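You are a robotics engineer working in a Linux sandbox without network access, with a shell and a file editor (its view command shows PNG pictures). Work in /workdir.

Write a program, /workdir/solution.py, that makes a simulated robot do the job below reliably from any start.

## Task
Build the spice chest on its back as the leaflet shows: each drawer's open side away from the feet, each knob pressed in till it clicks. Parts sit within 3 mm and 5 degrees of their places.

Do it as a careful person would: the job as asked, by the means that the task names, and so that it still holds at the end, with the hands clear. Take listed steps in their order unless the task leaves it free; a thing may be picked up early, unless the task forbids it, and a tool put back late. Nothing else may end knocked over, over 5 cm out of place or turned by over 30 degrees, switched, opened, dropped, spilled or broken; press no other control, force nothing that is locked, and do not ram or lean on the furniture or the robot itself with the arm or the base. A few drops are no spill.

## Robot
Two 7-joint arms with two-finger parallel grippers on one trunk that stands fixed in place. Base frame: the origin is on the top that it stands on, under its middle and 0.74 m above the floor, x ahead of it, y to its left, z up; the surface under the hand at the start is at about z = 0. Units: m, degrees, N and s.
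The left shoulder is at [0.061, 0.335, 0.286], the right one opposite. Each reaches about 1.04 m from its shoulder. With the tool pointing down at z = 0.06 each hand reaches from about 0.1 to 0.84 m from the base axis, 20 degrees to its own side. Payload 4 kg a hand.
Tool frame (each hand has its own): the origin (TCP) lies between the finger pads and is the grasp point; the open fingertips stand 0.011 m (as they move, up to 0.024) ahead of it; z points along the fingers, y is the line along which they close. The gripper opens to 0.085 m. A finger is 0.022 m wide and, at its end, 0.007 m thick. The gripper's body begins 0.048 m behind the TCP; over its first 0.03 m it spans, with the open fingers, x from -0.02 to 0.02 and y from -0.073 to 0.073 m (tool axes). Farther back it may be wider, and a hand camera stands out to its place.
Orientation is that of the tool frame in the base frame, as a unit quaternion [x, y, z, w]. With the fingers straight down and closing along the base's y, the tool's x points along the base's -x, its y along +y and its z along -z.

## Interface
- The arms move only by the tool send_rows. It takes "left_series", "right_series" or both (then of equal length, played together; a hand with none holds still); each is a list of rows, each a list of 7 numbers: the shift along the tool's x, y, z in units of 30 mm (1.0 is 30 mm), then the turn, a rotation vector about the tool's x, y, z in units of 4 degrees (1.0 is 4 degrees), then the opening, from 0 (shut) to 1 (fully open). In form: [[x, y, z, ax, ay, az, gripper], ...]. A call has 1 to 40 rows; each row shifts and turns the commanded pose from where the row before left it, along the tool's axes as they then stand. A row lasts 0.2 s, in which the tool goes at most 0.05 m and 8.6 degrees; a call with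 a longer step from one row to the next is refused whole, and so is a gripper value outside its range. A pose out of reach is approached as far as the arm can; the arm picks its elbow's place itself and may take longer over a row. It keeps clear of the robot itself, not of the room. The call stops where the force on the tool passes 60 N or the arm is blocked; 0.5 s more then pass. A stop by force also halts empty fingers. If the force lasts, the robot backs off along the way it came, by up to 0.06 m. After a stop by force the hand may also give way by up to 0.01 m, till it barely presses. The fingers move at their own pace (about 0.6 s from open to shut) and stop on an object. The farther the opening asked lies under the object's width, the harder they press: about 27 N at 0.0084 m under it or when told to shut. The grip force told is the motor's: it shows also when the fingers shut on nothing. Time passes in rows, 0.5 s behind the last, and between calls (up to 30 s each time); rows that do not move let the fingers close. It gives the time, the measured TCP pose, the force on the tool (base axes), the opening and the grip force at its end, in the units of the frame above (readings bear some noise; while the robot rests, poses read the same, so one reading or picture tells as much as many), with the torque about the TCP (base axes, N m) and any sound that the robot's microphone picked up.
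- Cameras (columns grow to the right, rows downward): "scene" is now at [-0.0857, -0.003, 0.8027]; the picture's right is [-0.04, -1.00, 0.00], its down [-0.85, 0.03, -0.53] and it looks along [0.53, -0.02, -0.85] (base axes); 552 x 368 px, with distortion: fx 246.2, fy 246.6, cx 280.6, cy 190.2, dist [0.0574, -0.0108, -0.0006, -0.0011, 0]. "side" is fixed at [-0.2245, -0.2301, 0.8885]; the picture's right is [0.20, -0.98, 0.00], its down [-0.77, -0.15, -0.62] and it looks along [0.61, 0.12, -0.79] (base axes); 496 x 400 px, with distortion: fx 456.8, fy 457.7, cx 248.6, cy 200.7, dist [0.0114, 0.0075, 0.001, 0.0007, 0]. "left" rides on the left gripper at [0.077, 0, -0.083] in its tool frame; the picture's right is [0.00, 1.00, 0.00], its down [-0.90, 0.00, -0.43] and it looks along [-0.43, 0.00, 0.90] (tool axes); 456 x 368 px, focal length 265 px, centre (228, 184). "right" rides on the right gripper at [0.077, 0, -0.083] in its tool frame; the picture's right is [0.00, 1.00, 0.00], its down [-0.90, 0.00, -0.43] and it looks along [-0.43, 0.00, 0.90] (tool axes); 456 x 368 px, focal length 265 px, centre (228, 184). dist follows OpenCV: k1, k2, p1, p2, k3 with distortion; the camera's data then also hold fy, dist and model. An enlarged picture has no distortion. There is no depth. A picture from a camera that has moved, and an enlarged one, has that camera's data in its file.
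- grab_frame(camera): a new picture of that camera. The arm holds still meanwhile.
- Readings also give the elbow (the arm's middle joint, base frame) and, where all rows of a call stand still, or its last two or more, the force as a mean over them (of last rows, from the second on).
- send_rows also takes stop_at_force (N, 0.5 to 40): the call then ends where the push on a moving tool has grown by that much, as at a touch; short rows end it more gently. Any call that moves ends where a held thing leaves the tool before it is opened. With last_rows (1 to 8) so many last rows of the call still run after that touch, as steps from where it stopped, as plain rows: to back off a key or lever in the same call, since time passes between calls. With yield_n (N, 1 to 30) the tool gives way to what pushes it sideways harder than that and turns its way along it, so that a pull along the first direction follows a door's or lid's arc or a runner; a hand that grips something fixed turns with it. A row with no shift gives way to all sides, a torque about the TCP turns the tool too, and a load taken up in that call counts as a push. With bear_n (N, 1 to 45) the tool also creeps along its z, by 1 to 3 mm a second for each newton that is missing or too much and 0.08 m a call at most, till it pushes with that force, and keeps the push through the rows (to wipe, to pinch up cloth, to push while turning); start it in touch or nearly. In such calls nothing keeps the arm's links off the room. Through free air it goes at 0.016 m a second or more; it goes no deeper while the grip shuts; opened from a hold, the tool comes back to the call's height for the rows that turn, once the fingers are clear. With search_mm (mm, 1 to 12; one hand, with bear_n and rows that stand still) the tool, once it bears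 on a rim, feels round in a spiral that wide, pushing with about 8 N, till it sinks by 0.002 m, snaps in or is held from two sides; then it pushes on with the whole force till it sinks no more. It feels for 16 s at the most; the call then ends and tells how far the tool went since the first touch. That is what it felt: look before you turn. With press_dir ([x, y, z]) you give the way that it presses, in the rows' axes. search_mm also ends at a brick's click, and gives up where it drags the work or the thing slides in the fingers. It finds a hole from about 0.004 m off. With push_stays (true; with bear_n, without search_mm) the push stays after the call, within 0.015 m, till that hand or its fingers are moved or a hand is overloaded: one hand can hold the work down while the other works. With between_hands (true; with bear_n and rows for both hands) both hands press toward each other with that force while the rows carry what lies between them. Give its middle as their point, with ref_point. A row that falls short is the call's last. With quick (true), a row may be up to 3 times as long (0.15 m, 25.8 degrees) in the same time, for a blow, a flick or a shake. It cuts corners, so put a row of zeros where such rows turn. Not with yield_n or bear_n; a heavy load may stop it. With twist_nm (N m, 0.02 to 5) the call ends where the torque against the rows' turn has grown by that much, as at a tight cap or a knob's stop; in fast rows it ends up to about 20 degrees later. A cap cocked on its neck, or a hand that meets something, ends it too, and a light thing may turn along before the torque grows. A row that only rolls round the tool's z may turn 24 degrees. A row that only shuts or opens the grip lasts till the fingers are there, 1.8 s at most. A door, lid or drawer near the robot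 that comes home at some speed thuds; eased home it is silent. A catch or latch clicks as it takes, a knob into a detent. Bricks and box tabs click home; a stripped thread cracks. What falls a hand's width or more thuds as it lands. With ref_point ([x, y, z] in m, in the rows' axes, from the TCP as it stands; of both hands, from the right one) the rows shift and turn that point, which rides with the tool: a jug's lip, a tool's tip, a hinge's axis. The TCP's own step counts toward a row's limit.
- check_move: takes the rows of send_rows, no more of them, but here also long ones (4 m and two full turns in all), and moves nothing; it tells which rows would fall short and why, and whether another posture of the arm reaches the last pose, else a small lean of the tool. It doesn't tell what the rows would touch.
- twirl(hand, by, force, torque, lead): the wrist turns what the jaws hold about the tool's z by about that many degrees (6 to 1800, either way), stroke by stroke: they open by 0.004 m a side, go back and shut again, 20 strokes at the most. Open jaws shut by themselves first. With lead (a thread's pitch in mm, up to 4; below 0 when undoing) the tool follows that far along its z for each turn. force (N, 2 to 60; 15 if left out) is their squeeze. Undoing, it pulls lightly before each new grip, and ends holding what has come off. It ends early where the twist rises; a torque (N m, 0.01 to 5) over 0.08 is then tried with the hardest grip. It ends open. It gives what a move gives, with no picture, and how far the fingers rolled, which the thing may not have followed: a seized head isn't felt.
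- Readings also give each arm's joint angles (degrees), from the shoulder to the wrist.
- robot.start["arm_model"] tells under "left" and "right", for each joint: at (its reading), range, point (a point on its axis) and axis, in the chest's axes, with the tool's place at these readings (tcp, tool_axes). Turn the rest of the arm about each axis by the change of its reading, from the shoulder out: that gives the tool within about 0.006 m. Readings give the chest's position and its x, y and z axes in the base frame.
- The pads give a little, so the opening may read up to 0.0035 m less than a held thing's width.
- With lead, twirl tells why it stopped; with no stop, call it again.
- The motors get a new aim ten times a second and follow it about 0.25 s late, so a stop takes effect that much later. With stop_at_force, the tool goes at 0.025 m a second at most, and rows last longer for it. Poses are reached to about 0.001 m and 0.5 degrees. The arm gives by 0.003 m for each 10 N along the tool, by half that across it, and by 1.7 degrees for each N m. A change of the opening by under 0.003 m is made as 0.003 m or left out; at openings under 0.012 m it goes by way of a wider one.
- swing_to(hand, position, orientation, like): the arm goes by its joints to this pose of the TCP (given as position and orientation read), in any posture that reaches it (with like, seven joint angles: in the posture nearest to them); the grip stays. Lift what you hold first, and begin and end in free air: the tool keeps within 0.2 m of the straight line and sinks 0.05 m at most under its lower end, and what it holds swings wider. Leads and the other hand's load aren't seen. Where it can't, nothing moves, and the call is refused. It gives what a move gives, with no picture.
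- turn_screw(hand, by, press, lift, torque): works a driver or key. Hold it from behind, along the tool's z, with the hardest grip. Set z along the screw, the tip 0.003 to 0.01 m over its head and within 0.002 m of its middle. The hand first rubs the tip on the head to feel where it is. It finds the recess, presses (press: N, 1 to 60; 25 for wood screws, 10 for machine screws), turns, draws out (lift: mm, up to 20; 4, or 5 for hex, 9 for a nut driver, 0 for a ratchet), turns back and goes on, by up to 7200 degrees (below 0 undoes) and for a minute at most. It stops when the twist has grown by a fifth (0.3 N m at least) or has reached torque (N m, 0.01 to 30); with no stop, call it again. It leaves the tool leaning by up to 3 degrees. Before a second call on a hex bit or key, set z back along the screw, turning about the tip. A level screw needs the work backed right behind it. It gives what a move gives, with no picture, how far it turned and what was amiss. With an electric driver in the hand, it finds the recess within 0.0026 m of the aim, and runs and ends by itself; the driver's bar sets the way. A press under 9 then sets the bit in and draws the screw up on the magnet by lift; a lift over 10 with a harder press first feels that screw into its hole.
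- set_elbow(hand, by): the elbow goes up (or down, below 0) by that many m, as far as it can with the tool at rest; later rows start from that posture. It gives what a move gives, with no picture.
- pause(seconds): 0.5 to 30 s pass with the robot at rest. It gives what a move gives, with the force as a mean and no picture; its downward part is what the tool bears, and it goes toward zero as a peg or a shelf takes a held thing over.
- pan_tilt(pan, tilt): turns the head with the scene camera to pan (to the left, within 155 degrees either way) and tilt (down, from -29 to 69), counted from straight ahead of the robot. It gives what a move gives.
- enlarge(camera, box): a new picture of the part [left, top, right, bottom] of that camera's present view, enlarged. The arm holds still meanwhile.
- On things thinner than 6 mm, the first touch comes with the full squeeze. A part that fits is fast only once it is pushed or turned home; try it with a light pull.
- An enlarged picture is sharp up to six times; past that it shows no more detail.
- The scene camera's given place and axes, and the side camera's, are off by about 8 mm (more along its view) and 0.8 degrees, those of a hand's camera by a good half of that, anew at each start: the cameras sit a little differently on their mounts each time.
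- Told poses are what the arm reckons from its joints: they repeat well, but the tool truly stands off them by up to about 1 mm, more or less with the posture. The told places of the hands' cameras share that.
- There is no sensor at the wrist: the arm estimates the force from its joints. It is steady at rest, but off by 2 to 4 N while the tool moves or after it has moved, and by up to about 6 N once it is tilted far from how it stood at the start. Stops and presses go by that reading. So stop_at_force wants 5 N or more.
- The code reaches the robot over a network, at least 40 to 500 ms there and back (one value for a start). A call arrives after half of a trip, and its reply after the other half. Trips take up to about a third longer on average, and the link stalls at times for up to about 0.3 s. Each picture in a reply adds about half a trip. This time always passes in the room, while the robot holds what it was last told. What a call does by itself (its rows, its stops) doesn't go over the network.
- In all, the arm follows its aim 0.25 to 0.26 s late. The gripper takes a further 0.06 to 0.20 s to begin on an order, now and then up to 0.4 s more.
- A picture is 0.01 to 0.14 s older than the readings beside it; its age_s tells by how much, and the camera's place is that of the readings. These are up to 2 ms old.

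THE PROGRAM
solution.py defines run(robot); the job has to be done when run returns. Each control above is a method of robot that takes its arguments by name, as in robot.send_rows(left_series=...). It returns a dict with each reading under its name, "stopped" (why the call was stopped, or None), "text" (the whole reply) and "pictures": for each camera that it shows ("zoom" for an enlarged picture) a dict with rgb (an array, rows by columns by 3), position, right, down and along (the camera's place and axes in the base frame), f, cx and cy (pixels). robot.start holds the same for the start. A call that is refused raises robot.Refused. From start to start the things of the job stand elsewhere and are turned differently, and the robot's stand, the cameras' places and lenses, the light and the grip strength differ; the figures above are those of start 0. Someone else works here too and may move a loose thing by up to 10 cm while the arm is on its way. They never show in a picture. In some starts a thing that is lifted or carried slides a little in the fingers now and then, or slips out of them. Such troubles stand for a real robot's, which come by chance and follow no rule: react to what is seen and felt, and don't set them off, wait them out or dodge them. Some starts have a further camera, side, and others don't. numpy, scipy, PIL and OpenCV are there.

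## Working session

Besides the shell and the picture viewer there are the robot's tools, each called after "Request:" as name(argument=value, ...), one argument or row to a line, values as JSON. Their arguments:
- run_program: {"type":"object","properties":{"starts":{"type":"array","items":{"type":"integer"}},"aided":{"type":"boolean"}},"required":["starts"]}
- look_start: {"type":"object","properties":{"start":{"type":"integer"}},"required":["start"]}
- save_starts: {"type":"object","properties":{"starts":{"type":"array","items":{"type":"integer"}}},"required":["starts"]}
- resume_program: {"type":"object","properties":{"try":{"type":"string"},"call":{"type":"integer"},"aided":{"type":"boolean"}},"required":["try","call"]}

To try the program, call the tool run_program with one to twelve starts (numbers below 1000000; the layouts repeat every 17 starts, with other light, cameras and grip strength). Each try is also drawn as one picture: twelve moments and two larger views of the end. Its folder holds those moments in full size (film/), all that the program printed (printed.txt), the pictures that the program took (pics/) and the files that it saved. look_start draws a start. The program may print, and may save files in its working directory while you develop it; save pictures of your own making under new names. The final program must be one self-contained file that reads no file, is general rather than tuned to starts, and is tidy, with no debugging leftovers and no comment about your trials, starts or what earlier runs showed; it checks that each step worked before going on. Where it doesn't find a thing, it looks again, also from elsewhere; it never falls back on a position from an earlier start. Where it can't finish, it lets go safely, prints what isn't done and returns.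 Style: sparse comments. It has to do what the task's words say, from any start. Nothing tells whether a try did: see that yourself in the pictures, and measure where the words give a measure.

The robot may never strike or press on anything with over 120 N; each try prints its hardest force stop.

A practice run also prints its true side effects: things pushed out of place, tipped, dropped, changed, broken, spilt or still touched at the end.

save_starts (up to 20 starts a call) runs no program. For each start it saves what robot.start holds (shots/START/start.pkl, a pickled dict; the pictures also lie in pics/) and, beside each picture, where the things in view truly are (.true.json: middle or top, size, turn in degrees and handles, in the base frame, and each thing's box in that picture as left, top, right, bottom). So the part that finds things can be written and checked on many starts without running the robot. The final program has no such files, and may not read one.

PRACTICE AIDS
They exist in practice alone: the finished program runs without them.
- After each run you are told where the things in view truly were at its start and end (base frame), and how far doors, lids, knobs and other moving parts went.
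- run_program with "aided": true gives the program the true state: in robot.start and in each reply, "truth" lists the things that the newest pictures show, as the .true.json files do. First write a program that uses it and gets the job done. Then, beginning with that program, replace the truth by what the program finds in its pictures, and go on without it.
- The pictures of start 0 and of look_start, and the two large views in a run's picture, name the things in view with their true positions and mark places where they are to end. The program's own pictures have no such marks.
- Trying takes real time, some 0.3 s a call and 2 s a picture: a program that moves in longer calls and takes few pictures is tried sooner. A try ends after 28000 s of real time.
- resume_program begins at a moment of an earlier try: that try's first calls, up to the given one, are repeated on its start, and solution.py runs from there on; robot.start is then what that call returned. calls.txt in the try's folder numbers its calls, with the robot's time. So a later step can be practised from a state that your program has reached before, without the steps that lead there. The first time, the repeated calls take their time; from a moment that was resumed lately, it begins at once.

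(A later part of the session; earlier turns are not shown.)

```bash
cd /workdir; cat src/g_survey.py
```

```text
# ---------------------------------------------------------------- finding the kit

QUARTERS = [Box.between((x0, y0, 0), (x1, y1, 0.09)).corners()
            for x0, x1 in ((-0.1, 0.42), (0.36, 0.95)) for y0, y1 in ((-0.45, 0.12), (0.06, 0.66))]
LOOKOUTS = [(0, -0.12), (0, 0.12), (0.2, 0.25), (0.2, -0.22), (0.15, 0.55), (0.45, 0.45), (0.45, 0.15), (0.45, -0.12),
            (0.4, -0.42), (0.75, -0.25), (0.8, 0.05), (0.72, 0.35), (0.22, 0), (0.1, -0.52), (-0.08, 0.5)]


class Surveyor(Rig):
    def begin(self):
        """Finds the carcass and the leaflet, and learns how the cameras sit on their mounts."""
        for arm in self.arms:
            self.park(arm)
        pan = self.robot.start['head pan, tilt'][0]
        for aside, tilt in ((0, 56), (-15, 52), (15, 60)):
            self.call('pan_tilt', pan=pan + aside, tilt=tilt)
            self.call('pause', seconds=0.5)
            whole = self.look('scene')
            whole.camera.learn_tint([whole])
            easel = find_easel(whole)
            chest, share = find_carcass(whole, Plan(cell=0.004))
            if easel is not None and share > 0.6:
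                break
        else:
            raise Trouble('the carcass or the leaflet is not to be seen')
        self.easel, self.chest = Thing(EASEL, easel), Thing(CARCASS, levelled(chest))
        self.things, self.lost, self.unknown = [self.easel, self.chest], [], [ANYTHING]
        close = self.look('scene', CARCASS.bounds.moved(chest).corners(0.02))
        views = [self.look('scene', corners) for corners in QUARTERS]
        for arm in self.arms[::-1]:
            views += self.circle(arm)
            for x, y in ((0.65, 0.13), (0.25, 0.15), (0.25, 0.45)) if arm.side > 0 else ((0.65, -0.12), (0.25, -0.2)):
                views += self.overlook((x, y, 0), 0.45, [arm])
        calibrate(self.chest.T, [close], FIXED)
        self.easel.T = fit(EASEL, levelled(easel), views, reach=0.012, doubt=(0.01, 0.01, 0.001, 0.005, 0.005, 0.03))[0]
        return views

    def circle(self, arm):
        """Calibrates the hand's camera on the carcass, with the hand turned, leant and set off in several ways."""
        target = apply(self.chest.T, (0, 0, RIM))
        ways = [(-10, 0), (20, 0.08), (-10, 0), (20, -0.08)]
        options = []
        for lean, aside in ways:
            poses = [[T @ shift(y=aside)] for T in viewpoints(target, [0.25], [lean], range(0, 360, 15))]
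            options.append([Q[0] for Q in self.postures(arm, poses, FULL_OPENING) if Q is not None])
        views = []
        for spread in (2.4, 1.6):
            for own, roll in zip(options, np.linspace(-spread, spread, 4) * (1 if arm.q[6] < 0 else -1)):
                misfit = lambda q: abs(q[6] - roll) + abs(q[2]) + 0.7 * all(q is not other for other in own)
                self.travel(arm, min(sum(options, []), key=misfit))
                views.append(self.look(arm.name, CARCASS.bounds.moved(self.chest.T).corners(0.025)))
            T = calibrate(self.chest.T, views)
            if T is not None:
                self.chest.T = T
                views[0].camera.learn_tint(views, self.boxes())
                return views
        raise Trouble(f'the {arm.name} camera does not make out the carcass')

    def overlook(self, target, distance, arms=None):
        poses = viewpoints(target, [distance], [0, 15, 30, 45])
        arm = self.visit(poses, arms, penalties=np.repeat([0, 1, 2, 4], len(poses) // 4))
        return [self.look(arm.name)] if arm else []

    def face(self, thing, sides, height, steep, distance=0.23, arms=None, axis=1):
        """Brings a hand's camera before a long face of an upright thing, or an end; returns its arm, or None."""
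        T, (a, b) = thing.T @ spin('z', 90 * axis - 90), thing.shape.half[[1 - axis, axis]]
        boxes, poses, penalties = self.boxes(thing), [], []
        for holder in self.arms:
            if holder.held:
                boxes += [Box(shift(*sphere[:3]), [0.75 * sphere[3]] * 3) for sphere in holder.spheres(holder.q, False)]
        for side, lean, turn in itertools.product(sides, (steep, steep - 10, steep + 15, 8 - steep), range(-45, 46, 15)):
            probes = apply(T, [(x * min(a, 0.03), side * b, height) for x in (-1, 1)])
            pose, = viewpoints(probes.mean(0), [distance], [lean], [heading(T[:3, 0]) - 90 * side * np.sign(lean) + turn])
            if not any(box.hides(apply(pose, CAMERA[:3, 3]), probes).any() for box in boxes):
                poses.append(pose)
                penalties.append(abs(turn) / 20 + (lean != steep))
        return self.visit(poses, arms, penalties=penalties)

    def close_up(self, arm, thing):
        return self.look(arm.name, thing.shape.bounds.moved(thing.T).corners(0.012))

    def loose(self, *shapes):
        return [thing for thing in self.things if thing.shape in shapes and thing.seat is None]

    def fitted(self, *shapes):
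        return [thing for thing in self.things if thing.shape in shapes and thing.seat is not None]

    def filled(self, shape, seat):
        return any(norm((thing.seat - seat)[:3, 3]) < 0.01 for thing in self.fitted(shape))

    def notice(self, views):
        """Takes note of the drawers and knobs in the views that are not yet known."""
        if sum(thing.shape in DRAWERS for thing in self.things) < 5:
            self.things += find_drawers(views, self.boxes(), Plan(cell=0.002))
        self.notice_knobs(views)

    def notice_block(self, views, centre, radius=0.25):
        old = self.loose(BLOCK)
        plan = Plan(np.r_[centre[:2] - radius, centre[:2] + radius])
        block, share = find_green(BLOCK, views, self.boxes(*old), plan)
        self.log('block', share, block and block.middle * 1000)
        if share > (0.6 if old else 0):
            self.things = [thing for thing in self.things if thing not in old] + [block]

    def notice_knobs(self, views):
        self.things += find_knobs(views, self.boxes())[:self.missing(KNOB)]

    def missing(self, shape):
        return max(KIT[shape] - sum(thing.shape is shape for thing in self.things), 0)

    def surround(self, centre, count=5):
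        """Pictures of a place from sides that lie far apart."""
        target = np.r_[centre[:2], 0.05]
        poses = viewpoints(target, [0.31], (0, 22, -22, 40, -35))
        poses = [T for T in poses if not any(box.hides(apply(T, CAMERA[:3, 3]), target) for box in self.easel.boxes())]
        ways, sights = self.vantages(poses, None, FULL_OPENING), np.array([T[:3, :3] @ SIGHT for T in poses])
        novelty, views = 1 + 3 * (-sights[:, 2] - 1), []
        for n in range(count * bool(ways)):
            i, arm, q = max(ways, key=lambda way: 9 * novelty[way[0]] - self.toil(*way[1:]))
            novelty = np.minimum(novelty if n else 0.8, norm(sights - sights[i], axis=1))
            with contextlib.suppress(NoWay):
                self.travel(arm, q, FULL_OPENING)
                views.append(self.look(arm.name))
        return views

    def place_chest(self, T):
        self.chest.T = T
        for thing in self.things:
            if thing.seat is not None:
                thing.T = T @ thing.seat

    def retrace(self, thing, views):
        """Measures a known thing anew, and forgets a part that is gone."""
        shape, boxes = thing.shape, self.boxes(thing)
        if shape is CARCASS:
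            boxes = self.boxes(thing, *[part for part in self.things if part.seat is not None])
        if emptiness(shape, thing.T, views, boxes)[1] < 0.6:
            return
        if shape is RACK:
            boards = [board for board in self.loose(*BOARDS) if not board.fallen
                      and RACK.bounds.moved(thing.T).distance(board.T[:3, 3]) < 0]
            T, share = roam(shape, thing.T, views, self.boxes(thing, *boards))
            for each in boards + [thing] if share > 0.5 else ():
                each.T = T @ inv(thing.T) @ each.T
        elif shape is CARCASS:
            T, share = roam(shape, levelled(thing.T), views, boxes)
            self.place_chest(T if share > 0.5 else thing.T)
        else:
            T, share = (fit(shape, thing.T, views, boxes, 0.004, FREE, slack=0.001) if thing.fallen
                        else settle(shape, thing.T, views, boxes, 0.012))
            thing.T = T if share > 0.5 else thing.T
            if emptiness(shape, thing.T, views, boxes)[0] > 0.12 or share < 0.25:
                self.forget(thing)
        self.log('retrace', shape.name, share, thing in self.things)

    def seek(self, shape, views, centre):
        """Searches the views for a board or drawer that may have fallen in any way."""
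        boxes = self.boxes()
        seats = [self.chest.T @ seat for each, seat in STEPS if each is shape and not self.filled(shape, seat)]
        seats = [T for T in seats if norm(T[:2, 3] - centre[:2]) < 0.1]
        for T in seats:
            if find_seated(shape, T, views, boxes):
                return self.things.append(Thing(shape, T))
        poses = search(shape, views, self.things, centre, [raised(T, z) for T in seats for z in (0, 0.03, 0.06)])
        T, _ = polish(shape, [upward(shape, T, views, boxes) for T in poses[:3]], views, boxes)
        steps = [shift(*axis * step) for axis in np.eye(3)[::2] for step in (-0.014, -0.007, 0.007, 0.014)]
        T, share = polish(shape, [T] + [T @ step for step in steps], views, boxes)
        empty, seen = emptiness(shape, T, views, boxes)
        self.log('seek', shape, T, share, empty, seen)
        if share > 0.55 and empty < 0.12 and seen > 0.3 and overlap(shape, T[None], boxes)[0] > -0.015:
            self.things.append(Thing(shape, T if Thing(shape, T).fallen else levelled(T, FLOOR * (T[2, 3] > FLOOR / 2))))

    def seek_knobs(self, views, centre):
        for poses in search_knobs(views, self.boxes(), centre):
            if self.missing(KNOB):
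                T, share = polish(KNOB, poses, views, self.boxes())
                self.log('seek', KNOB, T, share)
                if share > 0.72 and emptiness(KNOB, T, views, self.boxes())[1] > 1.5:
                    self.things.append(Thing(KNOB, T @ spin('z', heading(T[2, :2]))))
        self.notice_knobs(views)

    def review(self, centre, shape):
        """Looks at a place from all round for a part, and brings what is known of the things there up to date."""
        self.unknown.append(Box(flat(*centre[:2]), (0.17, 0.17, 0.19)))
        try:
            views = self.surround(centre)
        finally:
            self.unknown.pop()
        if not views:
            return
        near = [thing for thing in self.things if thing.seat is None and thing is not self.easel
                and thing.shape.bounds.moved(thing.T).distance(np.r_[centre[:2], 0.01]) < 0.15]
        self.log('review', centre, shape.name)
        for thing in sorted(near, key=lambda each: -each.shape.half.prod() - (each.shape is RACK)):
            if thing.shape is KNOB:
                self.forget(thing)
            elif thing.shape is not BLOCK:
                self.retrace(thing, views)
        self.notice_block(views, centre)
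        self.things += find_drawers(views, self.boxes(), Plan(cell=0.002)) if any(map(self.missing, DRAWERS)) else []
        for each in sorted({shape} | {thing.shape for thing in near}, key=lambda each: -norm(each.half)):
            if each is not KNOB and self.missing(each):
                self.seek(each, views, centre)
        self.seek_knobs(views, centre)
        self.recognise()

    def recognise(self):
        """A part that stands just under where a lost one was last is that one, and faces the same way."""
        for old, thing, turn in itertools.product(list(self.lost), self.things, (0, 180)):
            T = thing.T @ spin('z', turn)
            if old in self.lost and old.shape is thing.shape and norm((old.middle - thing.middle)[:2]) < 0.015:
                if thing.shape is KNOB or gap(old.T, T)[1] < 20:
                    self.lost.remove(old)
                    thing.failures = old.failures
                    if old.known and not thing.known:
                        thing.T, thing.known = T, True
        self.lost = [thing for thing in self.lost if self.missing(thing.shape)]

    def strays(self, view, shape):
        """The places of patches in the part's colour that nothing known accounts for."""
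        _, _, stats, centres = cv2.connectedComponentsWithStats(Clues(view, shape.colour, self.things).stray.astype(np.uint8))
        spots = view.onto(centres, 0.02)
        areas = stats[:, 4] * (norm(spots - view.T[:3, 3], axis=1) / view.f) ** 2 / (4 * shape.half[0] * shape.half[2])
        plausible = (areas > 0.15) & (areas < 3) & (spots[:, :2] > AREA[:2]).all(1) & (spots[:, :2] < AREA[2:]).all(1)
        return list(spots[plausible])

    def hunt(self, shape, found):
        """Looks from one place after another till the test is met, first where such a part was last seen."""
        trail = [thing.middle for thing in self.lost[::-1] if thing.shape is shape]
        spots = sorted(LOOKOUTS, key=lambda spot: norm(spot - trail[0][:2])) if trail else LOOKOUTS
        leads, searched = trail[:2], []
        for spot in spots + [None]:
            for lead in leads:
                if not found() and all(norm((lead - other)[:2]) > 0.06 for other in searched):
                    self.review(lead, shape)
                    searched.append(lead)
            if found():
                return
            views = self.overlook((*spot, 0), 0.36) if spot else []
            self.notice(views)
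            leads = [lead for view in views if (trail or shape is KNOB) and not found() for lead in self.strays(view, shape)]
        raise NotFound(f'a {shape.name} is not to be found')

    def find_rack(self, views):
        """Finds the rack and tells the boards in it."""
        rack, _ = find_green(RACK, views, self.boxes(), Plan())
        for spot in [None] * 3 + LOOKOUTS:
            views = self.overlook(rack.middle if rack else (*(spot or LOOKOUTS[-3]), 0), 0.33)
            rack = find_green(RACK, views, self.boxes(), Plan())[0] if views else None
            if rack:
                boards, share = find_boards(rack.T, views, self.boxes() + rack.boxes())
                if share > 0.5:
                    self.things += [rack] + boards
                    return self.tell_shelves(rack.middle)
        raise Trouble('the rack with its boards is not to be found')

    def tell_shelves(self, first):
        """The shelf with a plain face has a single groove; its frame is turned to face the groove."""
        shelves = sorted(self.loose(SINGLE_SHELF, DOUBLE_SHELF), key=lambda each: norm(each.middle - first))
        for steep, shelf, side in itertools.product((24, 14), [each for each in shelves if not each.fallen], (1, -1)):
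            arm = self.face(shelf, [side], 0.06, steep)
            if arm:
                view, boxes = self.close_up(arm, shelf), self.boxes(shelf)
                T, share = settle(shelf.shape, levelled(shelf.T, shelf.T[2, 3]), [view], boxes, 0.006)
                depth = grooved(Thing(shelf.shape, T), side, view, boxes)
                self.log('groove', side, share, depth)
                if share > 0.6 and depth is not None and depth < 0.08:
                    for each in shelves:
                        each.shape, each.known = SINGLE_SHELF if each is shelf else DOUBLE_SHELF, True
                    shelf.T = T @ spin('z', 180 * (side > 0))
                    return
        raise Trouble('the shelves cannot be told apart')

    def tell_drawer(self, drawer):
        """Checks the drawer's kind and turns its frame to face the open side."""
        base = self.busy.base - drawer.middle
        first = 1 if drawer.T[:3, 1] @ base > 0 else -1
        for steep, side in itertools.product((32, 50), (first, -first)):
            arm = self.face(drawer, [side], 0.04, steep)
            if arm:
                view, boxes = self.close_up(arm, drawer), self.boxes(drawer)
                kinds = [LONG_DRAWER] if drawer.shape is LONG_DRAWER else [DEEP_DRAWER, SHALLOW_DRAWER]
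                fits = [(*settle(shape, levelled(drawer.T), [view], boxes), shape) for shape in kinds]
                T, share, shape = max(fits, key=lambda each: each[1])
                if share < 0.7:
                    self.forget(drawer)
                    raise Trouble(f'a {shape.name} is not where it was')
                drawer.shape, drawer.T = shape, T
                depth = hollow(drawer, side, view, boxes)
                self.log('hollow', shape.name, side, share, depth)
                if depth is not None and not 0.06 < depth < 0.15:
                    drawer.T, drawer.known = T @ spin('z', 180 * ((side > 0) != (depth > 0.1))), True
                    return
        raise Trouble(f'the open side of a {drawer.shape.name} is not to be seen')

    def take_stock(self):
        views = self.begin()
        self.things += find_drawers(views, self.boxes(), Plan(cell=0.002))
        self.notice_block(views, np.array([0.4, 0.1]), 0.7)
        self.find_rack(views)
        spot = (self.loose(BLOCK) or self.loose(RACK))[0].middle
        close = self.surround(spot, 2)
        self.notice_block(close, spot)
        views += close
        self.notice_knobs(views)
        self.hunt(DEEP_DRAWER, lambda: len(self.loose(*DRAWERS)) >= 5)
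        self.unknown = []
        corners = np.vstack([box.corners() for box in self.boxes()] + [arm.base for arm in self.arms])
        self.ground = cv2.convexHull(corners[corners[:, 2] < 0.01, :2].astype(np.float32))
```

```bash
cd /workdir; cat src/h_grip.py tail_final.py tail_dev.py final.py
```

```text
# ---------------------------------------------------------------- choosing how to take a part

Grip = collections.namedtuple('Grip', 'cost T hold width opening rough', defaults=(False,))
Way = collections.namedtuple('Way', 'arm grip q stopover meeting', defaults=(None, None))
RELEASE = 0.007


def upright_grips(shape):
    """Grips on the top of a standing part; each with the tool's pose in the part's frame. Rolled ones only shift it."""
    depth = 0.02 if shape in BOARDS else 0.015
    for yaw, pitch, roll, offset in itertools.product((0, 90, 180, 270), (0, 15, -15, 30, -30, 45, -45), (0, 10, -10),
                                                      (0, 0.03, -0.03, 0.05, -0.05)):
        span, width = shape.half[1::-1] * (1, 2) if yaw % 180 else shape.half[:2] * (1, 2)
        if width < 0.08 and (not offset or span > 0.08) and not (roll and (shape in BOARDS or yaw % 180)):
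            sine = np.sin(np.radians(pitch))
            tip = spin('z', yaw) @ shift(0.008 * sine - offset, 0, DEPTH - depth + 0.003 * abs(sine))
            T, settled = (tip @ facing(0, pitch, angle) @ shift(z=-fingertip(width)) for angle in (roll, roll / 2))
            cost = abs(pitch) / 15 + abs(roll) / 2 + abs(offset) / 0.006 + 2 * bool(yaw % 180)
            opening = min(width + (0.03 if roll else 0.02), FULL_OPENING)
            yield Grip(cost, T, inv(settled), width + 0.002 * bool(roll), opening, bool(roll))


def knob_grips():
    """Grips on a lying knob. Those that show its peg to the camera can set it in; the rough ones only shift it."""
    across = itertools.product((48, 40, 55, 32, 15, 0, -20, -40, -55), (0, 8, -8, 15, -15), [0], [0])
    skewed = itertools.product(range(-60, 61, 15), (0, 14, -14), (20, -20, 40, -40, 65, -65, 90), [0])
    offside = itertools.product((0, 10, -10), [0], (0, 20, -20, 40, -40, 65, -65, 90), (0.006, -0.006))
    for (lean, roll, skew, aside), flip in itertools.product(list(across) + list(skewed) + list(offside), (0, 180)):
        sine, rolled, skewing = abs(np.sin(np.radians((lean, roll, skew))))
        low = aside or 0.005 * np.clip(lean / 25, -1, 1)
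        ahead = (0.0084 - (0.011 - low * np.sign(lean)) * sine - 0.02 * rolled) / np.cos(np.radians(lean))
        width = 0.02 + 0.012 * skewing
        if ahead > 0.0025:
            T = spin('y', 78) @ shift(0.009 * skewing ** 2) @ facing(180 + skew, -lean, roll * bool(skew))
            T = T @ shift(low, 0, min(ahead, 0.008) - fingertip(width)) @ spin('z', flip)
            rough = bool(skew or flip or lean < 30)
            cost = abs(roll) / 6 + (4 + abs(lean) / 30 + 2 * skewing + bool(aside) if rough else abs(lean - 48) / 20)
            yield Grip(cost, spin('z', 0 if skew else roll) @ T, inv(T), width, width + 0.014, rough)


def rescue_grips(shape):
    """Rough grips from all sides on a fallen board or drawer; a board counts as held by its upper half."""
    pad = np.array(list(itertools.product(np.linspace(-0.01, 0.01, 11), [0], np.arange(-0.001, -0.03, -0.002))))
    skin, overturns = shape.skin(0.004), [np.eye(4), about_middle(spin('y', 180))][:1 + (shape in BOARDS)]
    for jaws, angle in itertools.product((spin('z', 90), np.eye(4), spin('x', 90)), range(0, 360, 15)):
        frame = shape.bounds.T @ jaws @ spin('y', angle)
        width, X = 2 * abs(frame[:3, 1]) @ shape.half, apply(inv(frame), skin)
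        if width > 0.081 or shape in BOARDS and frame[2, 2] > 0.01:
            continue
        for aside, depth in itertools.product(np.arange(-0.084, 0.085, 0.012), (0.006, 0.011, 0.018)):
            tip = frame @ shift(aside, 0, X[abs(X[:, 0] - aside) < 0.011, 2].min(initial=1) + depth)
            touching = apply(tip, pad)[shape.bounds.distance(apply(tip, pad)) < 0]
            if len(touching) > (20 if shape in BOARDS else 45):
                cost = 3 + norm(touching.mean(0) - frame[:3, 3]) / 0.04 + 60 / len(touching) + (width > 0.07)
                for overturn, flip in itertools.product(overturns, (0, 180)):
                    T = tip @ shift(z=-fingertip(width)) @ spin('z', flip)
                    yield Grip(cost, overturn @ T, inv(T), width, min(round(width + 0.02, 3), FULL_OPENING), True)


def on_its_side(T):
    """A knob lying level, with its head where that of the knob at this pose is."""
    return lying(*T[:2, 3], heading(-T[:3, 2]), max(T[2, 3] - 0.0104, 0))


def knob_rescue_grips(T):
    """Rough grips on the head of a knob at any pose; those square to its axis can also lay it down."""
    for grip in grips_of(KNOB):
        own = inv(T) @ on_its_side(T) @ grip.T
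        yield grip._replace(T=own, cost=grip.cost + 6, rough=True)
        if abs(own[2, 1]) < 0.1 and abs(own[1, 1]) > 0.99:
            yield grip._replace(T=own, hold=inv(own), rough=True)


@functools.lru_cache(None)
def grips_of(shape, rescue=False):
    grips = knob_grips() if shape is KNOB else rescue_grips(shape) if rescue else upright_grips(shape)
    return sorted(grips, key=lambda grip: grip.cost)


def lowest(shape, T):
    return shape.bounds.moved(T).corners()[:, 2].min()


def lift_of(thing):
    return 0.045 if thing.shape is KNOB else max(0.12 - lowest(thing.shape, thing.T), 0.05)


def alike(shape, T):
    """The poses in which the part looks the same."""
    turns = range(0, 360, 15) if shape is KNOB else (0, 180) if shape in BOARDS[1:] else (0,)
    return [T @ spin('z', turn) for turn in turns]


def hands_apart(one, other):
    """The room between two hands, each given by its pose and opening."""
    a, b = hand_spheres(one[1]), hand_spheres(other[1])
    return (norm(apply(one[0], a[:, :3])[:, None] - apply(other[0], b[:, :3]), axis=2) - a[:, 3:4] - b[:, 3] - b[:, 4]).min()


class Planner(Surveyor):
    def reachable(self, arm, thing, pairs, left_out=()):
        """For each pair of a pose of the part and a grip, the posture from which to take it, or None."""
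        found, lift = [None] * len(pairs), lift_of(thing) * (self.other(arm).held is not thing)
        for opening in {grip.opening for _, grip in pairs}:
            chosen = [i for i, (_, grip) in enumerate(pairs) if grip.opening == opening]
            tools = [pairs[i][0] @ pairs[i][1].T for i in chosen]
            paths = [[T @ shift(z=-HOVER), T @ shift(z=-HOVER / 2), T, raised(T, lift / 2), raised(T, lift)] for T in tools]
            for i, Q in zip(chosen, self.postures(arm, paths, opening, left_out)):
                found[i] = None if Q is None else Q[0]
        return found

    def open_grips(self, thing):
        """The rescue grips for which the hand has room: the best ones, and unlike each other."""
        grips, boxes = grips_of(thing.shape, True), [box for box in self.boxes() if box.distance(thing.middle) < 0.3]
        tools, free = thing.T @ np.array([grip.T for grip in grips]), []
        for width, opening in {(grip.width, grip.opening) for grip in grips}:
            chosen = np.flatnonzero((tools[:, 2, 2] < -0.35) & [grip.width == width for grip in grips])
            tips = [(x, y * (width / 2 + 0.004), fingertip(width)) for x in (-0.011, 0.011) for y in (-1, 1)]
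            chosen = chosen[apply_each(tools[chosen], np.array(tips))[..., 2].min(1) > 0.0012]
            hand = hand_spheres(opening)
            X = apply_each(tools[chosen], hand[:, :3])
            room = np.min([X[..., 2] + 0.001] + [box.distance(X) for box in boxes], axis=0)
            free += list(chosen[(room - hand[:, 3] - hand[:, 4] * self.busy.caution).min(1) > 0])
        kept = []
        for i in sorted(free, key=lambda i: grips[i].cost + 4 * tools[i, 2, 2]):
            if len(kept) < 100 and (norm((tools[kept] - tools[i])[:, :3] * (1, 1, 1, 20), axis=(1, 2)) > 0.4).all():
                kept.append(i)
        return [grips[i]._replace(cost=grips[i].cost + 4 + 4 * tools[i, 2, 2]) for i in kept]

    def hidden(self, thing, tool):
        """Whether other things hide the top of the part from the camera of a hand at this pose."""
        X, eye = apply(thing.T, thing.shape.skin()), apply(tool, CAMERA[:3, 3])
        X = X[X[:, 2] > X[:, 2].max() - 0.02]
        return np.any([box.hides(eye, X) for box in self.boxes(thing)], axis=0).mean() > 0.25

    def picks(self, thing, rescue=False):
        """The ways to take the part, the best first; grips like those that have failed come last."""
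        T, grips, picks = thing.T, grips_of(thing.shape), []
        if rescue:
            grips = list(knob_rescue_grips(T)) if thing.shape is KNOB else self.open_grips(thing)
        elif thing.shape is KNOB:
            T = lying(*T[:2, 3], heading(-T[:3, 2]))
        for arm in [arm for arm in self.arms if not arm.held]:
            for grip, q in zip(grips, self.reachable(arm, thing, [(T, grip) for grip in grips])):
                failures = sum(max(np.divide(gap(grip.T, other), (0.02, 20))) < 1 for other in thing.failures)
                if q is not None:
                    cost = grip.cost + strain(q) + self.crossing(arm, q) + 0.5 * (arm is not self.busy) + 2 * failures
                    picks.append((cost, Way(arm, grip, q)))
        return sorted(picks, key=lambda pick: pick[0])

    def shortfall(self, thing, tool, width, most):
        """How far above its place the hand has to let go of the part for want of room, or None if too far."""
        hand, rises = hand_spheres(width + RELEASE), np.arange(0, most, 0.002)
        X = apply(tool, hand[:, :3]) + rises[:, None, None] * (0, 0, 1)
        boxes = [box for box in self.boxes(thing) if box.distance(tool[:3, 3]) < 0.4]
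        room = np.min([X[..., 2]] + [box.distance(X) for box in boxes], axis=0) - hand[:, 3] - hand[:, 4]
        return next((rise for rise, least in zip(rises, room.min(1)) if least > 0), None)

    def landings(self, arm, thing, hold, width, goals):
        """The goals to which the part so held can be brought: cost, goal, and the posture above it."""
        options = []
        for goal in goals:
            T, level = goal @ inv(hold), lowest(thing.shape, goal)
            rise = self.shortfall(thing, T, width, 0.034 if thing.shape is not KNOB and level > FLOOR / 2 else 0.005)
            if rise is not None:
                above = (0.165 if thing.shape is KNOB else 0.13) - level
                options.append((rise, goal, [raised(T, above), raised(T, (above + rise) / 2), raised(T, rise)]))
        paths = self.postures(arm, [path for _, _, path in options], width + RELEASE, (thing,)) if options else []
        return sorted(((rise / 0.01 + strain(Q[0]) + 0.1 * abs(Q[0, 6]) + 0.3 * abs(Q[0, 4]), goal, Q[0])
                       for (rise, goal, _), Q in zip(options, paths) if Q is not None), key=lambda each: each[0])

    def direct(self, thing, picks, goals):
        """The best pick that can also be landed at one of the goals: its cost, the way and the goal."""
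        best, landings = (np.inf, None, None), {}
        for cost, way in picks:
            if cost < best[0]:
                key = way.arm, way.grip.hold.tobytes()
                if key not in landings:
                    landings[key] = self.landings(way.arm, thing, way.grip.hold, way.grip.width, goals)
                for extra, goal, _ in landings[key][:1]:
                    best = min(best, (cost + extra, way, goal), key=lambda each: each[0])
        return best

    def free_places(self, thing, tilt=0):
        """The roomiest poses in which the part stands, or lies on its side, within the ground that the kit covers."""
        T = lying(0, 0, 0) if thing.shape is KNOB else about_middle(spin('x', tilt))
        T = raised(T, -lowest(thing.shape, T) * bool(tilt))
        spots = [(x, y) for x in np.arange(0.15, 0.7, 0.025) for y in np.arange(-0.45, 0.6, 0.025)
                 if cv2.pointPolygonTest(self.ground, (x, y), True) > 0.01]
        places = np.array([(x, y, yaw) for x, y in spots for yaw in range(0, 360, 30)])
        poses = rigids(Rotation.from_euler('z', places[:, 2:], degrees=True), places * (1, 1, 0)) @ T
        X = apply_each(poses, thing.shape.skin(0.05))
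        room = np.min([box.distance(X) for box in self.boxes(thing)]
                      + [norm((X - arm.base)[..., :2], axis=2) - 0.12 for arm in self.arms], axis=(0, 2))
        kept = []
        for i in np.argsort(0.1 * norm(poses[:, :3, 3] - self.chest.middle, axis=1) - np.minimum(room, 0.07)):
            if room[i] > 0.02 and len(kept) < 64 and (norm((places[kept] - places[i]) / (0.08, 0.08, 45), axis=1) > 1).all():
                kept.append(i)
        return list(poses[kept])

    def stopovers(self, thing, goals):
        """Poses on the top from which the part can be brought to a goal with a good grip."""
        poses = self.free_places(thing)
        usable = np.zeros(len(poses), bool)
        for arm, grip in itertools.product(self.arms, grips_of(thing.shape)[:3]):
            if poses and self.landings(arm, thing, grip.hold, grip.width, goals):
                postures = self.reachable(arm, thing, [(T, grip) for T in poses], (thing,))
                usable |= [q is not None and strain(q) < 0.3 for q in postures]
        return [T for T, good in zip(poses, usable) if good] or poses

    def meeting(self, thing, giver, grip):
        """The posture in which a hand with this grip best offers the part to the other hand, with its cost."""
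        taker, best, first = self.other(giver), (np.inf, None), inv(grip.hold)
        seconds = [second for second in grips_of(thing.shape) if all(
            hands_apart((first, grip.width + RELEASE), (second.T @ shift(z=-back), second.opening)) > 0.008 for back in (0, 0.03))]
        poses = rigids(Rotation.random(6000, CHANCE), CHANCE.uniform((0.3, -0.15, 0.2), (0.65, 0.2, 0.4), (6000, 3)))
        for second in seconds[:3]:
            tools = poses @ first, poses @ second.T
            ease = np.min([T[:, :3, 2] @ (0.3, -0.6 * arm.side, -0.75) for arm, T in zip((giver, taker), tools)], axis=0)
            paths = [[[T @ shift(z=-HOVER), T] for T in each[np.argsort(-ease)[:80]]] for each in tools]
            offers = self.postures(giver, paths[0], grip.width + RELEASE, (thing,), apply(grip.hold, thing.shape.skin()))
            for P, Q in zip(offers, self.postures(taker, paths[1], second.opening, (thing,))):
                if P is not None and Q is not None and second.cost / 3 + strain(P[1]) + strain(Q[1]) < best[0]:
                    if taker.room(Q, second.opening, [], giver.spheres(P[1], False)).min() > 0.03:
                        best = (second.cost / 3 + strain(P[1]) + strain(Q[1]), P[1])
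        return best

    def plan(self, thing, goals):
        """How to take the part, and a stopover on the top or a change of hands if that is wanted for a better grip."""
        stopovers, held = None, any(arm.held is thing for arm in self.arms)
        for caution, rescue in itertools.product((1.0, 0.5, 0.15), (False,) if held else (False, True)[int(thing.fallen):]):
            for arm in self.arms:
                arm.caution = caution
            picks = self.picks(thing, rescue)
            cost, way, _ = self.direct(thing, [pick for pick in picks if thing.known and not pick[1].grip.rough], goals)
            if way and cost < min(picks[0][0] + 6, 9):
                return way
            stopovers = stopovers or self.stopovers(thing, goals)
            other_cost, other, stopover = self.direct(thing, picks[:40 if rescue and thing.shape is not KNOB else None], stopovers)
            if other and (not way or other_cost < cost - 2 and not thing.relaid):
                return other._replace(stopover=stopover)
            if way:
                return way
            best = (np.inf, None)
            for cost, way in picks[:30 * (rescue and thing.shape is not KNOB)]:
                if cost < best[0] - 2:
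                    extra, q = self.meeting(thing, way.arm, way.grip)
                    best = min(best, (cost + extra, way._replace(meeting=q)), key=lambda each: each[0])
            if best[0] < np.inf:
                return best[1]
        raise Trouble(f'no hand can take a {thing.shape.name} to its place')


def run(robot):
    builder = Builder(robot)
    try:
        builder.prepare()
        for shape, seat in STEPS:
            builder.install(shape, seat)
    except Exception as error:
        print('Stopped:', error)
    builder.retire()
    left = [shape.name for shape, seat in STEPS if not builder.filled(shape, seat)]
    print('Not fitted: ' + ', '.join(left) if left else 'The spice chest is built.')


import io, os, pickle, sys, traceback
np.set_printoptions(suppress=True, linewidth=200, precision=2)
SHAPES = {s.name: s for s in (CARCASS, EASEL, KNOB, RACK, BLOCK) + BOARDS + DRAWERS}
class Spy:
    def __init__(s, robot):
        s._r = robot; s.start = dict(robot.start); s.Refused = robot.Refused; s.n = 0; s.last = robot.start
    def __getattr__(s, name):
        def f(**a):
            s.n += 1
            try: reply = getattr(s._r, name)(**a)
            except s.Refused as e:
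                s.n -= 1; note('REFUSED', name, str(e)[:200]); raise
            if 'clock' in reply: s.last = reply
            if reply.get('stopped') or reply.get('heard'): note('  call', s.n, name, brief(reply['text']))
            return reply
        return f
LOGFILE = open('log.txt', 'w')
def note(*a): print(*a, file=LOGFILE, flush=True)
def brief(text): return ' '.join(l for l in text.split('\n') if not l.startswith(('left_', 'right_', 'chest', 'head', 'clock', 'left joints', 'right joints'))).replace('; the commanded pose is now the measured one', '')[:300]
def tellT(shape, T): return ((Thing(shape, T).middle * 1000).round(0).tolist(), round(heading(T[:3, 0])), round(np.degrees(np.arccos(np.clip(T[2, 2], -1, 1)))))
def setting(name, default=None): return open('/workdir/' + name).read().strip() if os.path.exists('/workdir/' + name) else default
pack = lambda k, x: cv2.imencode('.png', np.ascontiguousarray(x))[1] if k == 'rgb' else cv2.imencode('.png', (x * 5000).astype(np.uint16))[1] if k == 'clear' else x
class Dev(Builder):
    def finish(s, first):
        for n, (shape, seat) in list(enumerate(STEPS))[first:int(setting('dev_last', 99))]:
            s.log('step', n); s.install(shape, seat)
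        s.retire()
    views = []; states = {}; reviews = []
    def look(s, *a, **k):
        v = super().look(*a, **k)
        s.views.append((s.robot.n, {k: pack(k, x) for k, x in v.__dict__.items() if k not in ('image', 'camera', 'fingers')}, v.camera.name, [(b_.T, b_.half) for b_ in v.fingers])); return v
    def truth(s, camera):
        tr = s.robot.grab_frame(camera=camera)['truth']; return tr['things'] if isinstance(tr, dict) else tr
    def state(s):
        return dict(things=[(t.shape.name, {k: v for k, v in t.__dict__.items() if k != 'shape'}) for t in s.things], cameras={n: dict(c.__dict__) for n, c in s.cameras.items()},
                    ground=getattr(s, 'ground', None), n=s.robot.n, grips=[a.grip for a in s.arms], busy=s.arms.index(s.busy))
    def log(s, what, *a):
        aided = 'truth' in s.robot.start
        if what == 'TROUBLE' and not isinstance(a[0], (Trouble, str)): traceback.print_exc(file=LOGFILE)
        if what == 'review': s.reviews.append((s.robot.n, a, s.state()))
        if what == 'step': s.states[a[0]] = pickle.dumps(s.state()); pickle.dump(s.states, open('states.pkl', 'wb'))
        if what in ('above', 'done'):
            if not aided or not os.path.exists('/workdir/dev_truth'): return
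            arm, seat = a
            tr = s.truth(arm.name)
            ch = [t for t in tr if 'carcass' in t['name']]
            if not ch: return
            C = flat(*ch[0]['centre'][:2], ch[0]['yaw']); P = C @ seat
            tr = [t for t in tr if 'carcass' not in t['name']]
            t = max(tr, key=lambda t: t['centre'][2] - 5 * norm(np.array(t['centre'][:2]) - P[:2, 3]))
            a = (t['name'], apply(inv(P), t['centre']) * 1000, (t['yaw'] - heading(P[:3, 0]) + 90) % 180 - 90, t.get('tilt'))
        if what == 'seek':
            a = (a[0].name, tellT(a[0], a[1])) + a[2:]
        if what in ('review', 'TROUBLE') and aided and s.lost:
            a += ('lost', [(t.shape.name, tellT(t.shape, t.T)) for t in s.lost])
            if what == 'review': a += tuple((t['name'], t['centre'], t['yaw'], t.get('tilt')) for t in s.truth('scene') if any(x.shape.name in t['name'] for x in s.lost))
        if what == 'chest': a = (a[0], a[1][:3, 3] * 1000, heading(a[1][:3, 0]))
        if what == 'down': a = a[1:]
        if what == 'route':
            if a[1]: return
            a = (a[0].name, 'NONE', np.degrees(a[0].q).round(), np.degrees(a[2]).round(), a[0].T[:3, 3], s.room(a[0], a[0].q[None], a[0].opening, load=a[0].load(), parked=False))
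        if what == 'swept':
            if a[1][0] < 0.005 and not a[4]: return
            a = (a[0].name, np.round(a[1], 3), np.degrees(a[0].q).round(), np.degrees(a[2]).round(), brief(a[3]))
        note(f'[{s.robot.n} {s.robot.last["clock"]:.0f}s]', what, *[round(float(x), 4) if isinstance(x, (float, np.floating)) else x for x in a])
def run(robot):
    spy = Spy(robot); resumed = robot.start['clock'] > 1
    if resumed:
        folder, step = open('/workdir/dev_resume').read().split()[:2]
        st = pickle.loads(pickle.load(open(f'/workdir/runs/{folder}/states.pkl', 'rb'))[int(step)])
        spy.start['pictures'] = {n: dict(f=1, cx=0, cy=0, rgb=np.zeros((2, 2, 3))) for n in st['cameras']}
    b = Dev(spy); globals()["LOG"] = b.log
    try:
        if resumed:
            for n, c in st['cameras'].items(): b.cameras[n].__dict__.update(c)
            for name, d in st['things']:
                t = Thing(SHAPES[name], d['T']); t.__dict__.update(d); t.known = t.known or (t.shape not in DRAWERS and 'failures' not in d); b.things.append(t)
            b.easel, b.chest = b.things[:2]; b.unknown = []; b.ground = st['ground']; spy.n = st['n']; b.busy = b.arms[st['busy']]
            for arm, g in zip(b.arms, st['grips']): arm.grip = g
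            if os.path.exists('/workdir/dev_hook.py'): exec(open('/workdir/dev_hook.py').read(), globals(), locals())
            b.finish(int(step))
        else:
            b.prepare(); b.finish(0)
    except Exception:
        traceback.print_exc(file=LOGFILE); print(traceback.format_exc()[-200:])
    note('calibration', [(untwist(c.mount) * (1000, 1000, 1000, 57, 57, 57)).round(2) for c in b.cameras.values()])
    out = {'views': b.views}
    out['reviews'] = b.reviews
    out['cameras'] = {n: c.__dict__ for n, c in b.cameras.items()}
    out['things'] = [(t.shape.name, t.T, t.seat) for t in b.things]
    pickle.dump(out, open('views.pkl', 'wb'))
    print('clock', b.robot.last['clock'], 'calls', b.robot.n, 'pictures', len(b.views), 'MB', __import__('resource').getrusage(0).ru_maxrss // 1024)
import ast,glob,re,sys
src=''.join(open(f).read() for f in sorted(glob.glob('/workdir/src/[a-i]_*.py')))+open('/workdir/tail_final.py').read()
lines=src.split('\n'); drop=set()
for n in ast.walk(ast.parse(src)):
    if isinstance(n,ast.Expr) and isinstance(n.value,ast.Call) and ast.unparse(n.value.func)=='self.log': drop|=set(range(n.lineno-1,n.end_lineno))
out='\n'.join(l for i,l in enumerate(lines) if i not in drop and not l.endswith('#dev'))
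out=re.sub(r'\n\n+(# ---)',r'\n\n\n\1',out); out=re.sub(r'\n{4,}','\n\n\n',out)
tree=ast.parse(out); open('/workdir/solution.py','w').write(out)
names=[n.id for n in ast.walk(tree) if isinstance(n,ast.Name) and isinstance(n.ctx,ast.Load)]+[n.attr for n in ast.walk(tree) if isinstance(n,ast.Attribute) and isinstance(n.ctx,ast.Load)]
for n in ast.walk(tree):
    if isinstance(n,(ast.FunctionDef,ast.ClassDef)) and n.name not in names and n.name not in('run','__init__'): print('unused def',n.name)
    if isinstance(n,ast.Attribute) and isinstance(n.ctx,ast.Store) and n.attr not in names: print('unused attr',n.attr)
    if isinstance(n,ast.FunctionDef):
        st={m.id for m in ast.walk(n) if isinstance(m,ast.Name) and isinstance(m.ctx,ast.Store)}|{a.arg for a in n.args.args}
        ld={m.id for m in ast.walk(n) if isinstance(m,ast.Name) and isinstance(m.ctx,ast.Load)}
        if st-ld-{'_','self'}: print('unused in',n.name,st-ld-{'_','self'})
for n in tree.body:
    if isinstance(n,ast.Assign):
        for m in ast.walk(n.targets[0]):
            if isinstance(m,ast.Name) and m.id not in names: print('unused const',m.id)
print(len(out.split('\n')),'lines; longest',max(map(len,out.split('\n'))))
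```

View /workdir/runs/035_start49/film.png

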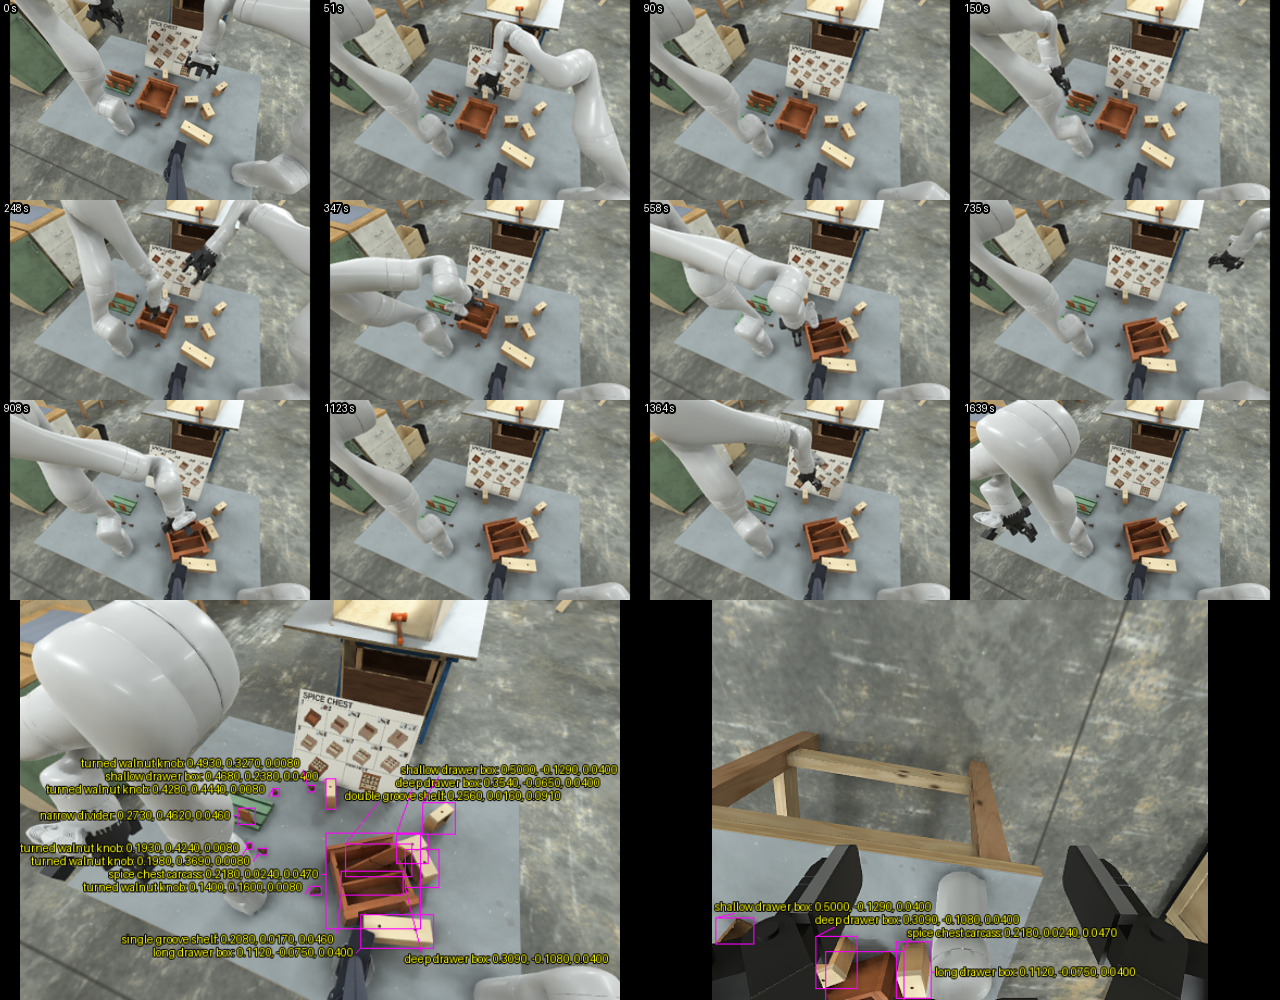

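```bash
cd /workdir; sed -n 1,110p runs/035_start49/log.txt | cut -c1-260; cat t_k.py
```

```text
[62 135s] block 0.7072 [168.89 514.7    8.77]
[67 148s] groove 1 0.9286 0.0161
[72 157s] block 0.0 None
[72 157s] step 0
[72 157s] plan single groove shelf left 0.0 1.0  
[77 171s] sight 0.9059 0.0 [ 0.33 -0.25 -0.05 -0.02 -0.01  0.05]
[78 172s] near 0 [-0.02 -0.05  0.26] [ 0.25 -0.09 -0.16]
[80 176s] grip 0.008 0.008 [-0.1   0.13  0.26  0.25 -0.09 -0.16]
[90 201s] chest 0.9382 [295.15 226.56   0.37] -90.3373
[91 201s] chest 0.9871 [294.59 226.76   0.05] -90.4469
[91 201s] hold 2 0.8314 [-0.99 -0.51  0.04 -0.18  0.15  0.24] 0.8314
[94 204s] chest 0.9534 [294.53 226.69   0.45] -90.3099
[95 204s] chest 0.9863 [294.53 226.78   0.13] -90.4613
[95 204s] hold 2 0.8209 [-0.4  -0.51 -0.02 -0.21  0.12  0.03] 0.8209
[96 206s] near 0 [-0.06  0.12 -0.49] [-0.01 -0.02  0.23]
  call 97 send_rows stopped in row 13 (left hand): the force on the tool changed by as much as was asked; the commanded pose now lies on the row's line, as far along as the tool got
[97 209s] down -2.7111 [-0.9 -1.7  0.4]
  call 98 send_rows stopped in row 7 (left hand): the force on the tool changed by as much as was asked; the commanded pose now lies on the row's line, as far along as the tool got
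[98 211s] down -3.6111 [-0.8 -1.1  0.6]
[101 213s] chest 0.969 [294.92 226.63   0.55] -90.3342
[102 213s] chest 0.9868 [294.57 226.83   0.04] -90.4504
[102 213s] hold 2 0.858 [ 0.13 -0.16  0.04 -0.08 -0.11 -0.1 ] 0.858
[105 216s] chest 0.958 [294.44 226.57   0.66] -90.3213
[106 216s] chest 0.9864 [294.54 226.81   0.08] -90.4592
[106 216s] hold 2 0.8378 [ 0.16 -0.23  0.03 -0.01  0.07  0.08] 0.8378
[107 218s] near 0 [ 0.1  -0.13 -0.15] [ 0.06 -0.15 -0.17]
  call 108 send_rows stopped in row 11 (left hand): the force on the tool changed by as much as was asked; the commanded pose now lies on the row's line, as far along as the tool got
[108 221s] down -1.8504 [-0.2  0.6 -0.5]
[111 223s] chest 0.9651 [294.83 226.34   0.42] -90.3142
[112 223s] chest 0.9869 [294.57 226.84  -0.  ] -90.4446
[112 223s] hold 2 0.8642 [ 0.18 -0.04 -0.24 -0.05 -0.2  -0.02] 0.8642
[115 225s] chest 0.9576 [294.32 226.57   0.52] -90.3862
[116 225s] chest 0.9863 [294.54 226.79   0.11] -90.4584
[116 225s] hold 2 0.797 [0.11 0.09 0.04 0.04 0.05 0.06] 0.797
[117 227s] near 0 [-0.07 -0.54 -0.2 ] [ 0.05 -0.02  0.21]
  call 118 send_rows stopped in row 14 (left hand): the force on the tool changed by as much as was asked; the commanded pose now lies on the row's line, as far along as the tool got
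[118 231s] down -3.8045 [-2.   0.7 -0.9]
  call 119 send_rows stopped in row 6 (left hand): the force on the tool changed by as much as was asked; the commanded pose now lies on the row's line, as far along as the tool got
[119 233s] down -3.8045 [-2.1  0.3 -0.7]
[122 235s] chest 0.9533 [294.86 226.65   0.3 ] -90.3373
[123 235s] chest 0.9836 [294.58 226.79   0.12] -90.4533
[123 235s] hold 2 0.8841 [-0.21  0.15 -0.02 -0.13 -0.11 -0.12] 0.8841
[126 237s] chest 0.9576 [294.65 226.67   0.41] -90.3062
[127 237s] chest 0.9864 [294.55 226.83   0.12] -90.4553
[127 237s] hold 2 0.9204 [-0.2  -0.23 -0.1  -0.04 -0.    0.05] 0.9204
[128 239s] near 0 [-0.11  0.28  0.01] [ 0.12 -0.14  0.28]
[129 242s] down -9.2157 [-1.8 -0.4 -1.6]
[130 242s] chest 0.9498 [294.79 226.22   0.41] -90.4194
[131 242s] chest 0.9863 [295.04 226.79   0.06] -90.465
[131 242s] hold 2 0.8339 [ 0.5  -0.29 -0.16 -0.14 -0.15  0.04] 0.8339
[132 248s] down -0.002 [ 0.42 -0.39 -1.12] [-0.6  0.  -0.9]
[135 251s] chest 0.9327 [296.66 226.3    0.48] -90.3969
[136 251s] chest 0.9826 [296.83 226.7    0.06] -90.4476
[136 251s] home 0.8519 [ 0.   -0.23 -0.89  0.02 -0.07  0.06]
[136 251s] step 1
[136 251s] plan double groove shelf left 0.0 1.0  
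[144 272s] sight 0.6707 0.0 [ 0.68  0.33 -0.05  0.01  0.    0.53]
[145 274s] near 0 [0.   0.07 0.4 ] [-0.08 -0.09 -0.14]
[147 277s] grip 0.008 0.008 [ 0.02 -0.05  0.2   0.   -0.17  0.02]
[157 303s] chest 0.9712 [296.97 225.94  -0.58] -90.3005
[158 303s] chest 0.9813 [296.9  226.87  -0.12] -90.4136
[158 303s] hold 2 0.9366 [ 0.94  0.83 -1.21  0.22 -0.04  0.21] 0.9366
[161 305s] chest 0.9823 [297.04 225.95  -0.36] -90.3732
[162 305s] chest 0.9437 [296.94 226.84  -0.01] -90.398
[162 305s] hold 2 0.8427 [ 0.14 -0.09 -0.08  0.07 -0.08  0.02] 0.8427
[163 307s] near 0 [-0.44 -0.2  -0.09] [-0.22 -0.21  0.05]
  call 164 send_rows stopped in row 15 (left hand): the force on the tool changed by as much as was asked; the commanded pose now lies on the row's line, as far along as the tool got
[164 311s] down -4.8198 [-1.1  0.8 -0.6]
[165 312s] down -6.1198 [-4.1  2.4  6.3]
[166 312s] chest 0.9589 [296.69 225.69  -0.06] -90.3337
[167 312s] chest 0.983 [296.98 226.85  -0.15] -90.4065
[167 312s] hold 2 0.8095 [-0.44  0.76  0.22  0.33  0.17  0.16] 0.8095
  call 168 send_rows stopped in row 6 (left hand): the force on the tool changed by as much as was asked; the commanded pose now lies on the row's line, as far along as the tool got
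[168 315s] down -0.002 [ 1.08  0.29 59.98] [-0.1 -0.2 -0.9]
  call 169 send_rows stopped in row 3 (left hand): the force on the tool changed by as much as was asked; the commanded pose now lies on the row's line, as far along as the tool got
[169 316s] down -0.002 [ 0.78  0.49 59.88] [ 0.1  0.6 -0.8]
[172 319s] chest 0.9795 [299.38 220.67  -0.44] -90.9003
[173 319s] chest 0.9836 [299.11 221.38  -0.09] -91.0181
[173 319s] home 0.303 [ 0.09 -0.2  -0.8   0.01  0.59 -0.29]
[194 366s] review [0.34 0.23 0.11] double groove shelf
[194 366s] retrace carcass 0.5751 True
[194 366s] retrace shallow drawer 0.5789 True
[194 366s] block 0.0 None
[194 366s] home 0.3647 [-0.36  0.16  0.02  0.    0.38 -0.34]
[194 366s] seek double groove shelf ([337.0, 222.0, 108.0], 89, 6) 0.8136 0.0 4.9853
[194 366s] plan double groove shelf left 4.4033 1.0 stopover 
[199 398s] sight 0.8598 0.0 [-0.52  0.88  0.13  0.37 -0.33 -0.09]
[200 399s] near 0 [ 0.07  0.15 -0.36] [ 0.24 -0.12 -0.16]
[202 403s] grip 0.008 0.008 [ 0.14  0.3   0.02  0.06 -0.11  0.23]
[210 418s] hold 2 0.6569 [-2.23  0.15  0.18 -0.02  1.88 -0.39] 0.6569
  call 214 send_rows stopped in row 8 (left hand): the force on the tool changed by as much as was asked; the commanded pose now lies on the row's line, as far along as the tool got
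[214 426s] set down [ 0.84 -1.56 15.07] [-2.5  0.7 -0.2]
[216 428s] plan double groove shelf left 0.0 1.0  
[222 440s] sight 0.3314 0.0 [-6.14  1.36  0.    0.   -0.    0.28]
[222 440s] TROUBLE a double groove shelf is not where it was
[236 464s] review [0.25 0.03 0.04] double groove shelf
[236 464s] retrace carcass 0.2482 True
[236 464s] retrace long drawer 0.2726 True
[236 464s] retrace deep drawer 0.2456 False
[236 464s] retrace deep drawer 0.3522 True
[236 464s] block 0.0 None
[236 464s] seek double groove shelf ([247.0, 34.0, 75.0], 124, 81) 0.5229 0.0 5.0
[236 464s] seek deep drawer ([352.0, -92.0, 130.0], -13, 53) 0.2795 0.096 3.25
[256 530s] review [0.14 0.06 0.02] double groove shelf
[256 530s] retrace carcass 0.3223 True
[256 530s] retrace long drawer 0.2789 True
[256 530s] retrace long drawer 0.4797 True
[256 530s] block 0.0 None
[256 530s] seek double groove shelf ([242.0, 34.0, 89.0], 124, 80) 0.5383 0.0 4.8971
[256 530s] seek knob ([207.0, 49.0, 76.0], -148, 13) 0.4012
from t_dr import *
f=sys.argv[1]; tags=list(map(int,sys.argv[2:]))
d,cams,V=loadsome(f,lambda n:n in tags)
sheet([v.rgb for v in V],3)
print([(v.tag,v.camera.name) for v in V])
```

```bash
cd /workdir; OPENBLAS_NUM_THREADS=1 python3 t_k.py runs/035_start49 161 162 166 167 172 173; sed -n 160,175p runs/035_start49/calls.txt | cut -c1-200
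```

```text
[(161, 'left'), (162, 'right'), (166, 'left'), (167, 'right'), (172, 'left'), (173, 'right')]
160 305.1 s send_rows
161 305.2 s grab_frame
162 305.4 s enlarge
163 307.2 s send_rows
164 310.7 s send_rows
165 312.3 s send_rows
166 312.4 s grab_frame
167 312.6 s enlarge
168 315.1 s send_rows
169 316.3 s send_rows
170 317.4 s send_rows
171 318.8 s send_rows
172 318.9 s grab_frame
173 319.1 s enlarge
174 323.3 s send_rows
175 327.1 s send_rows
```

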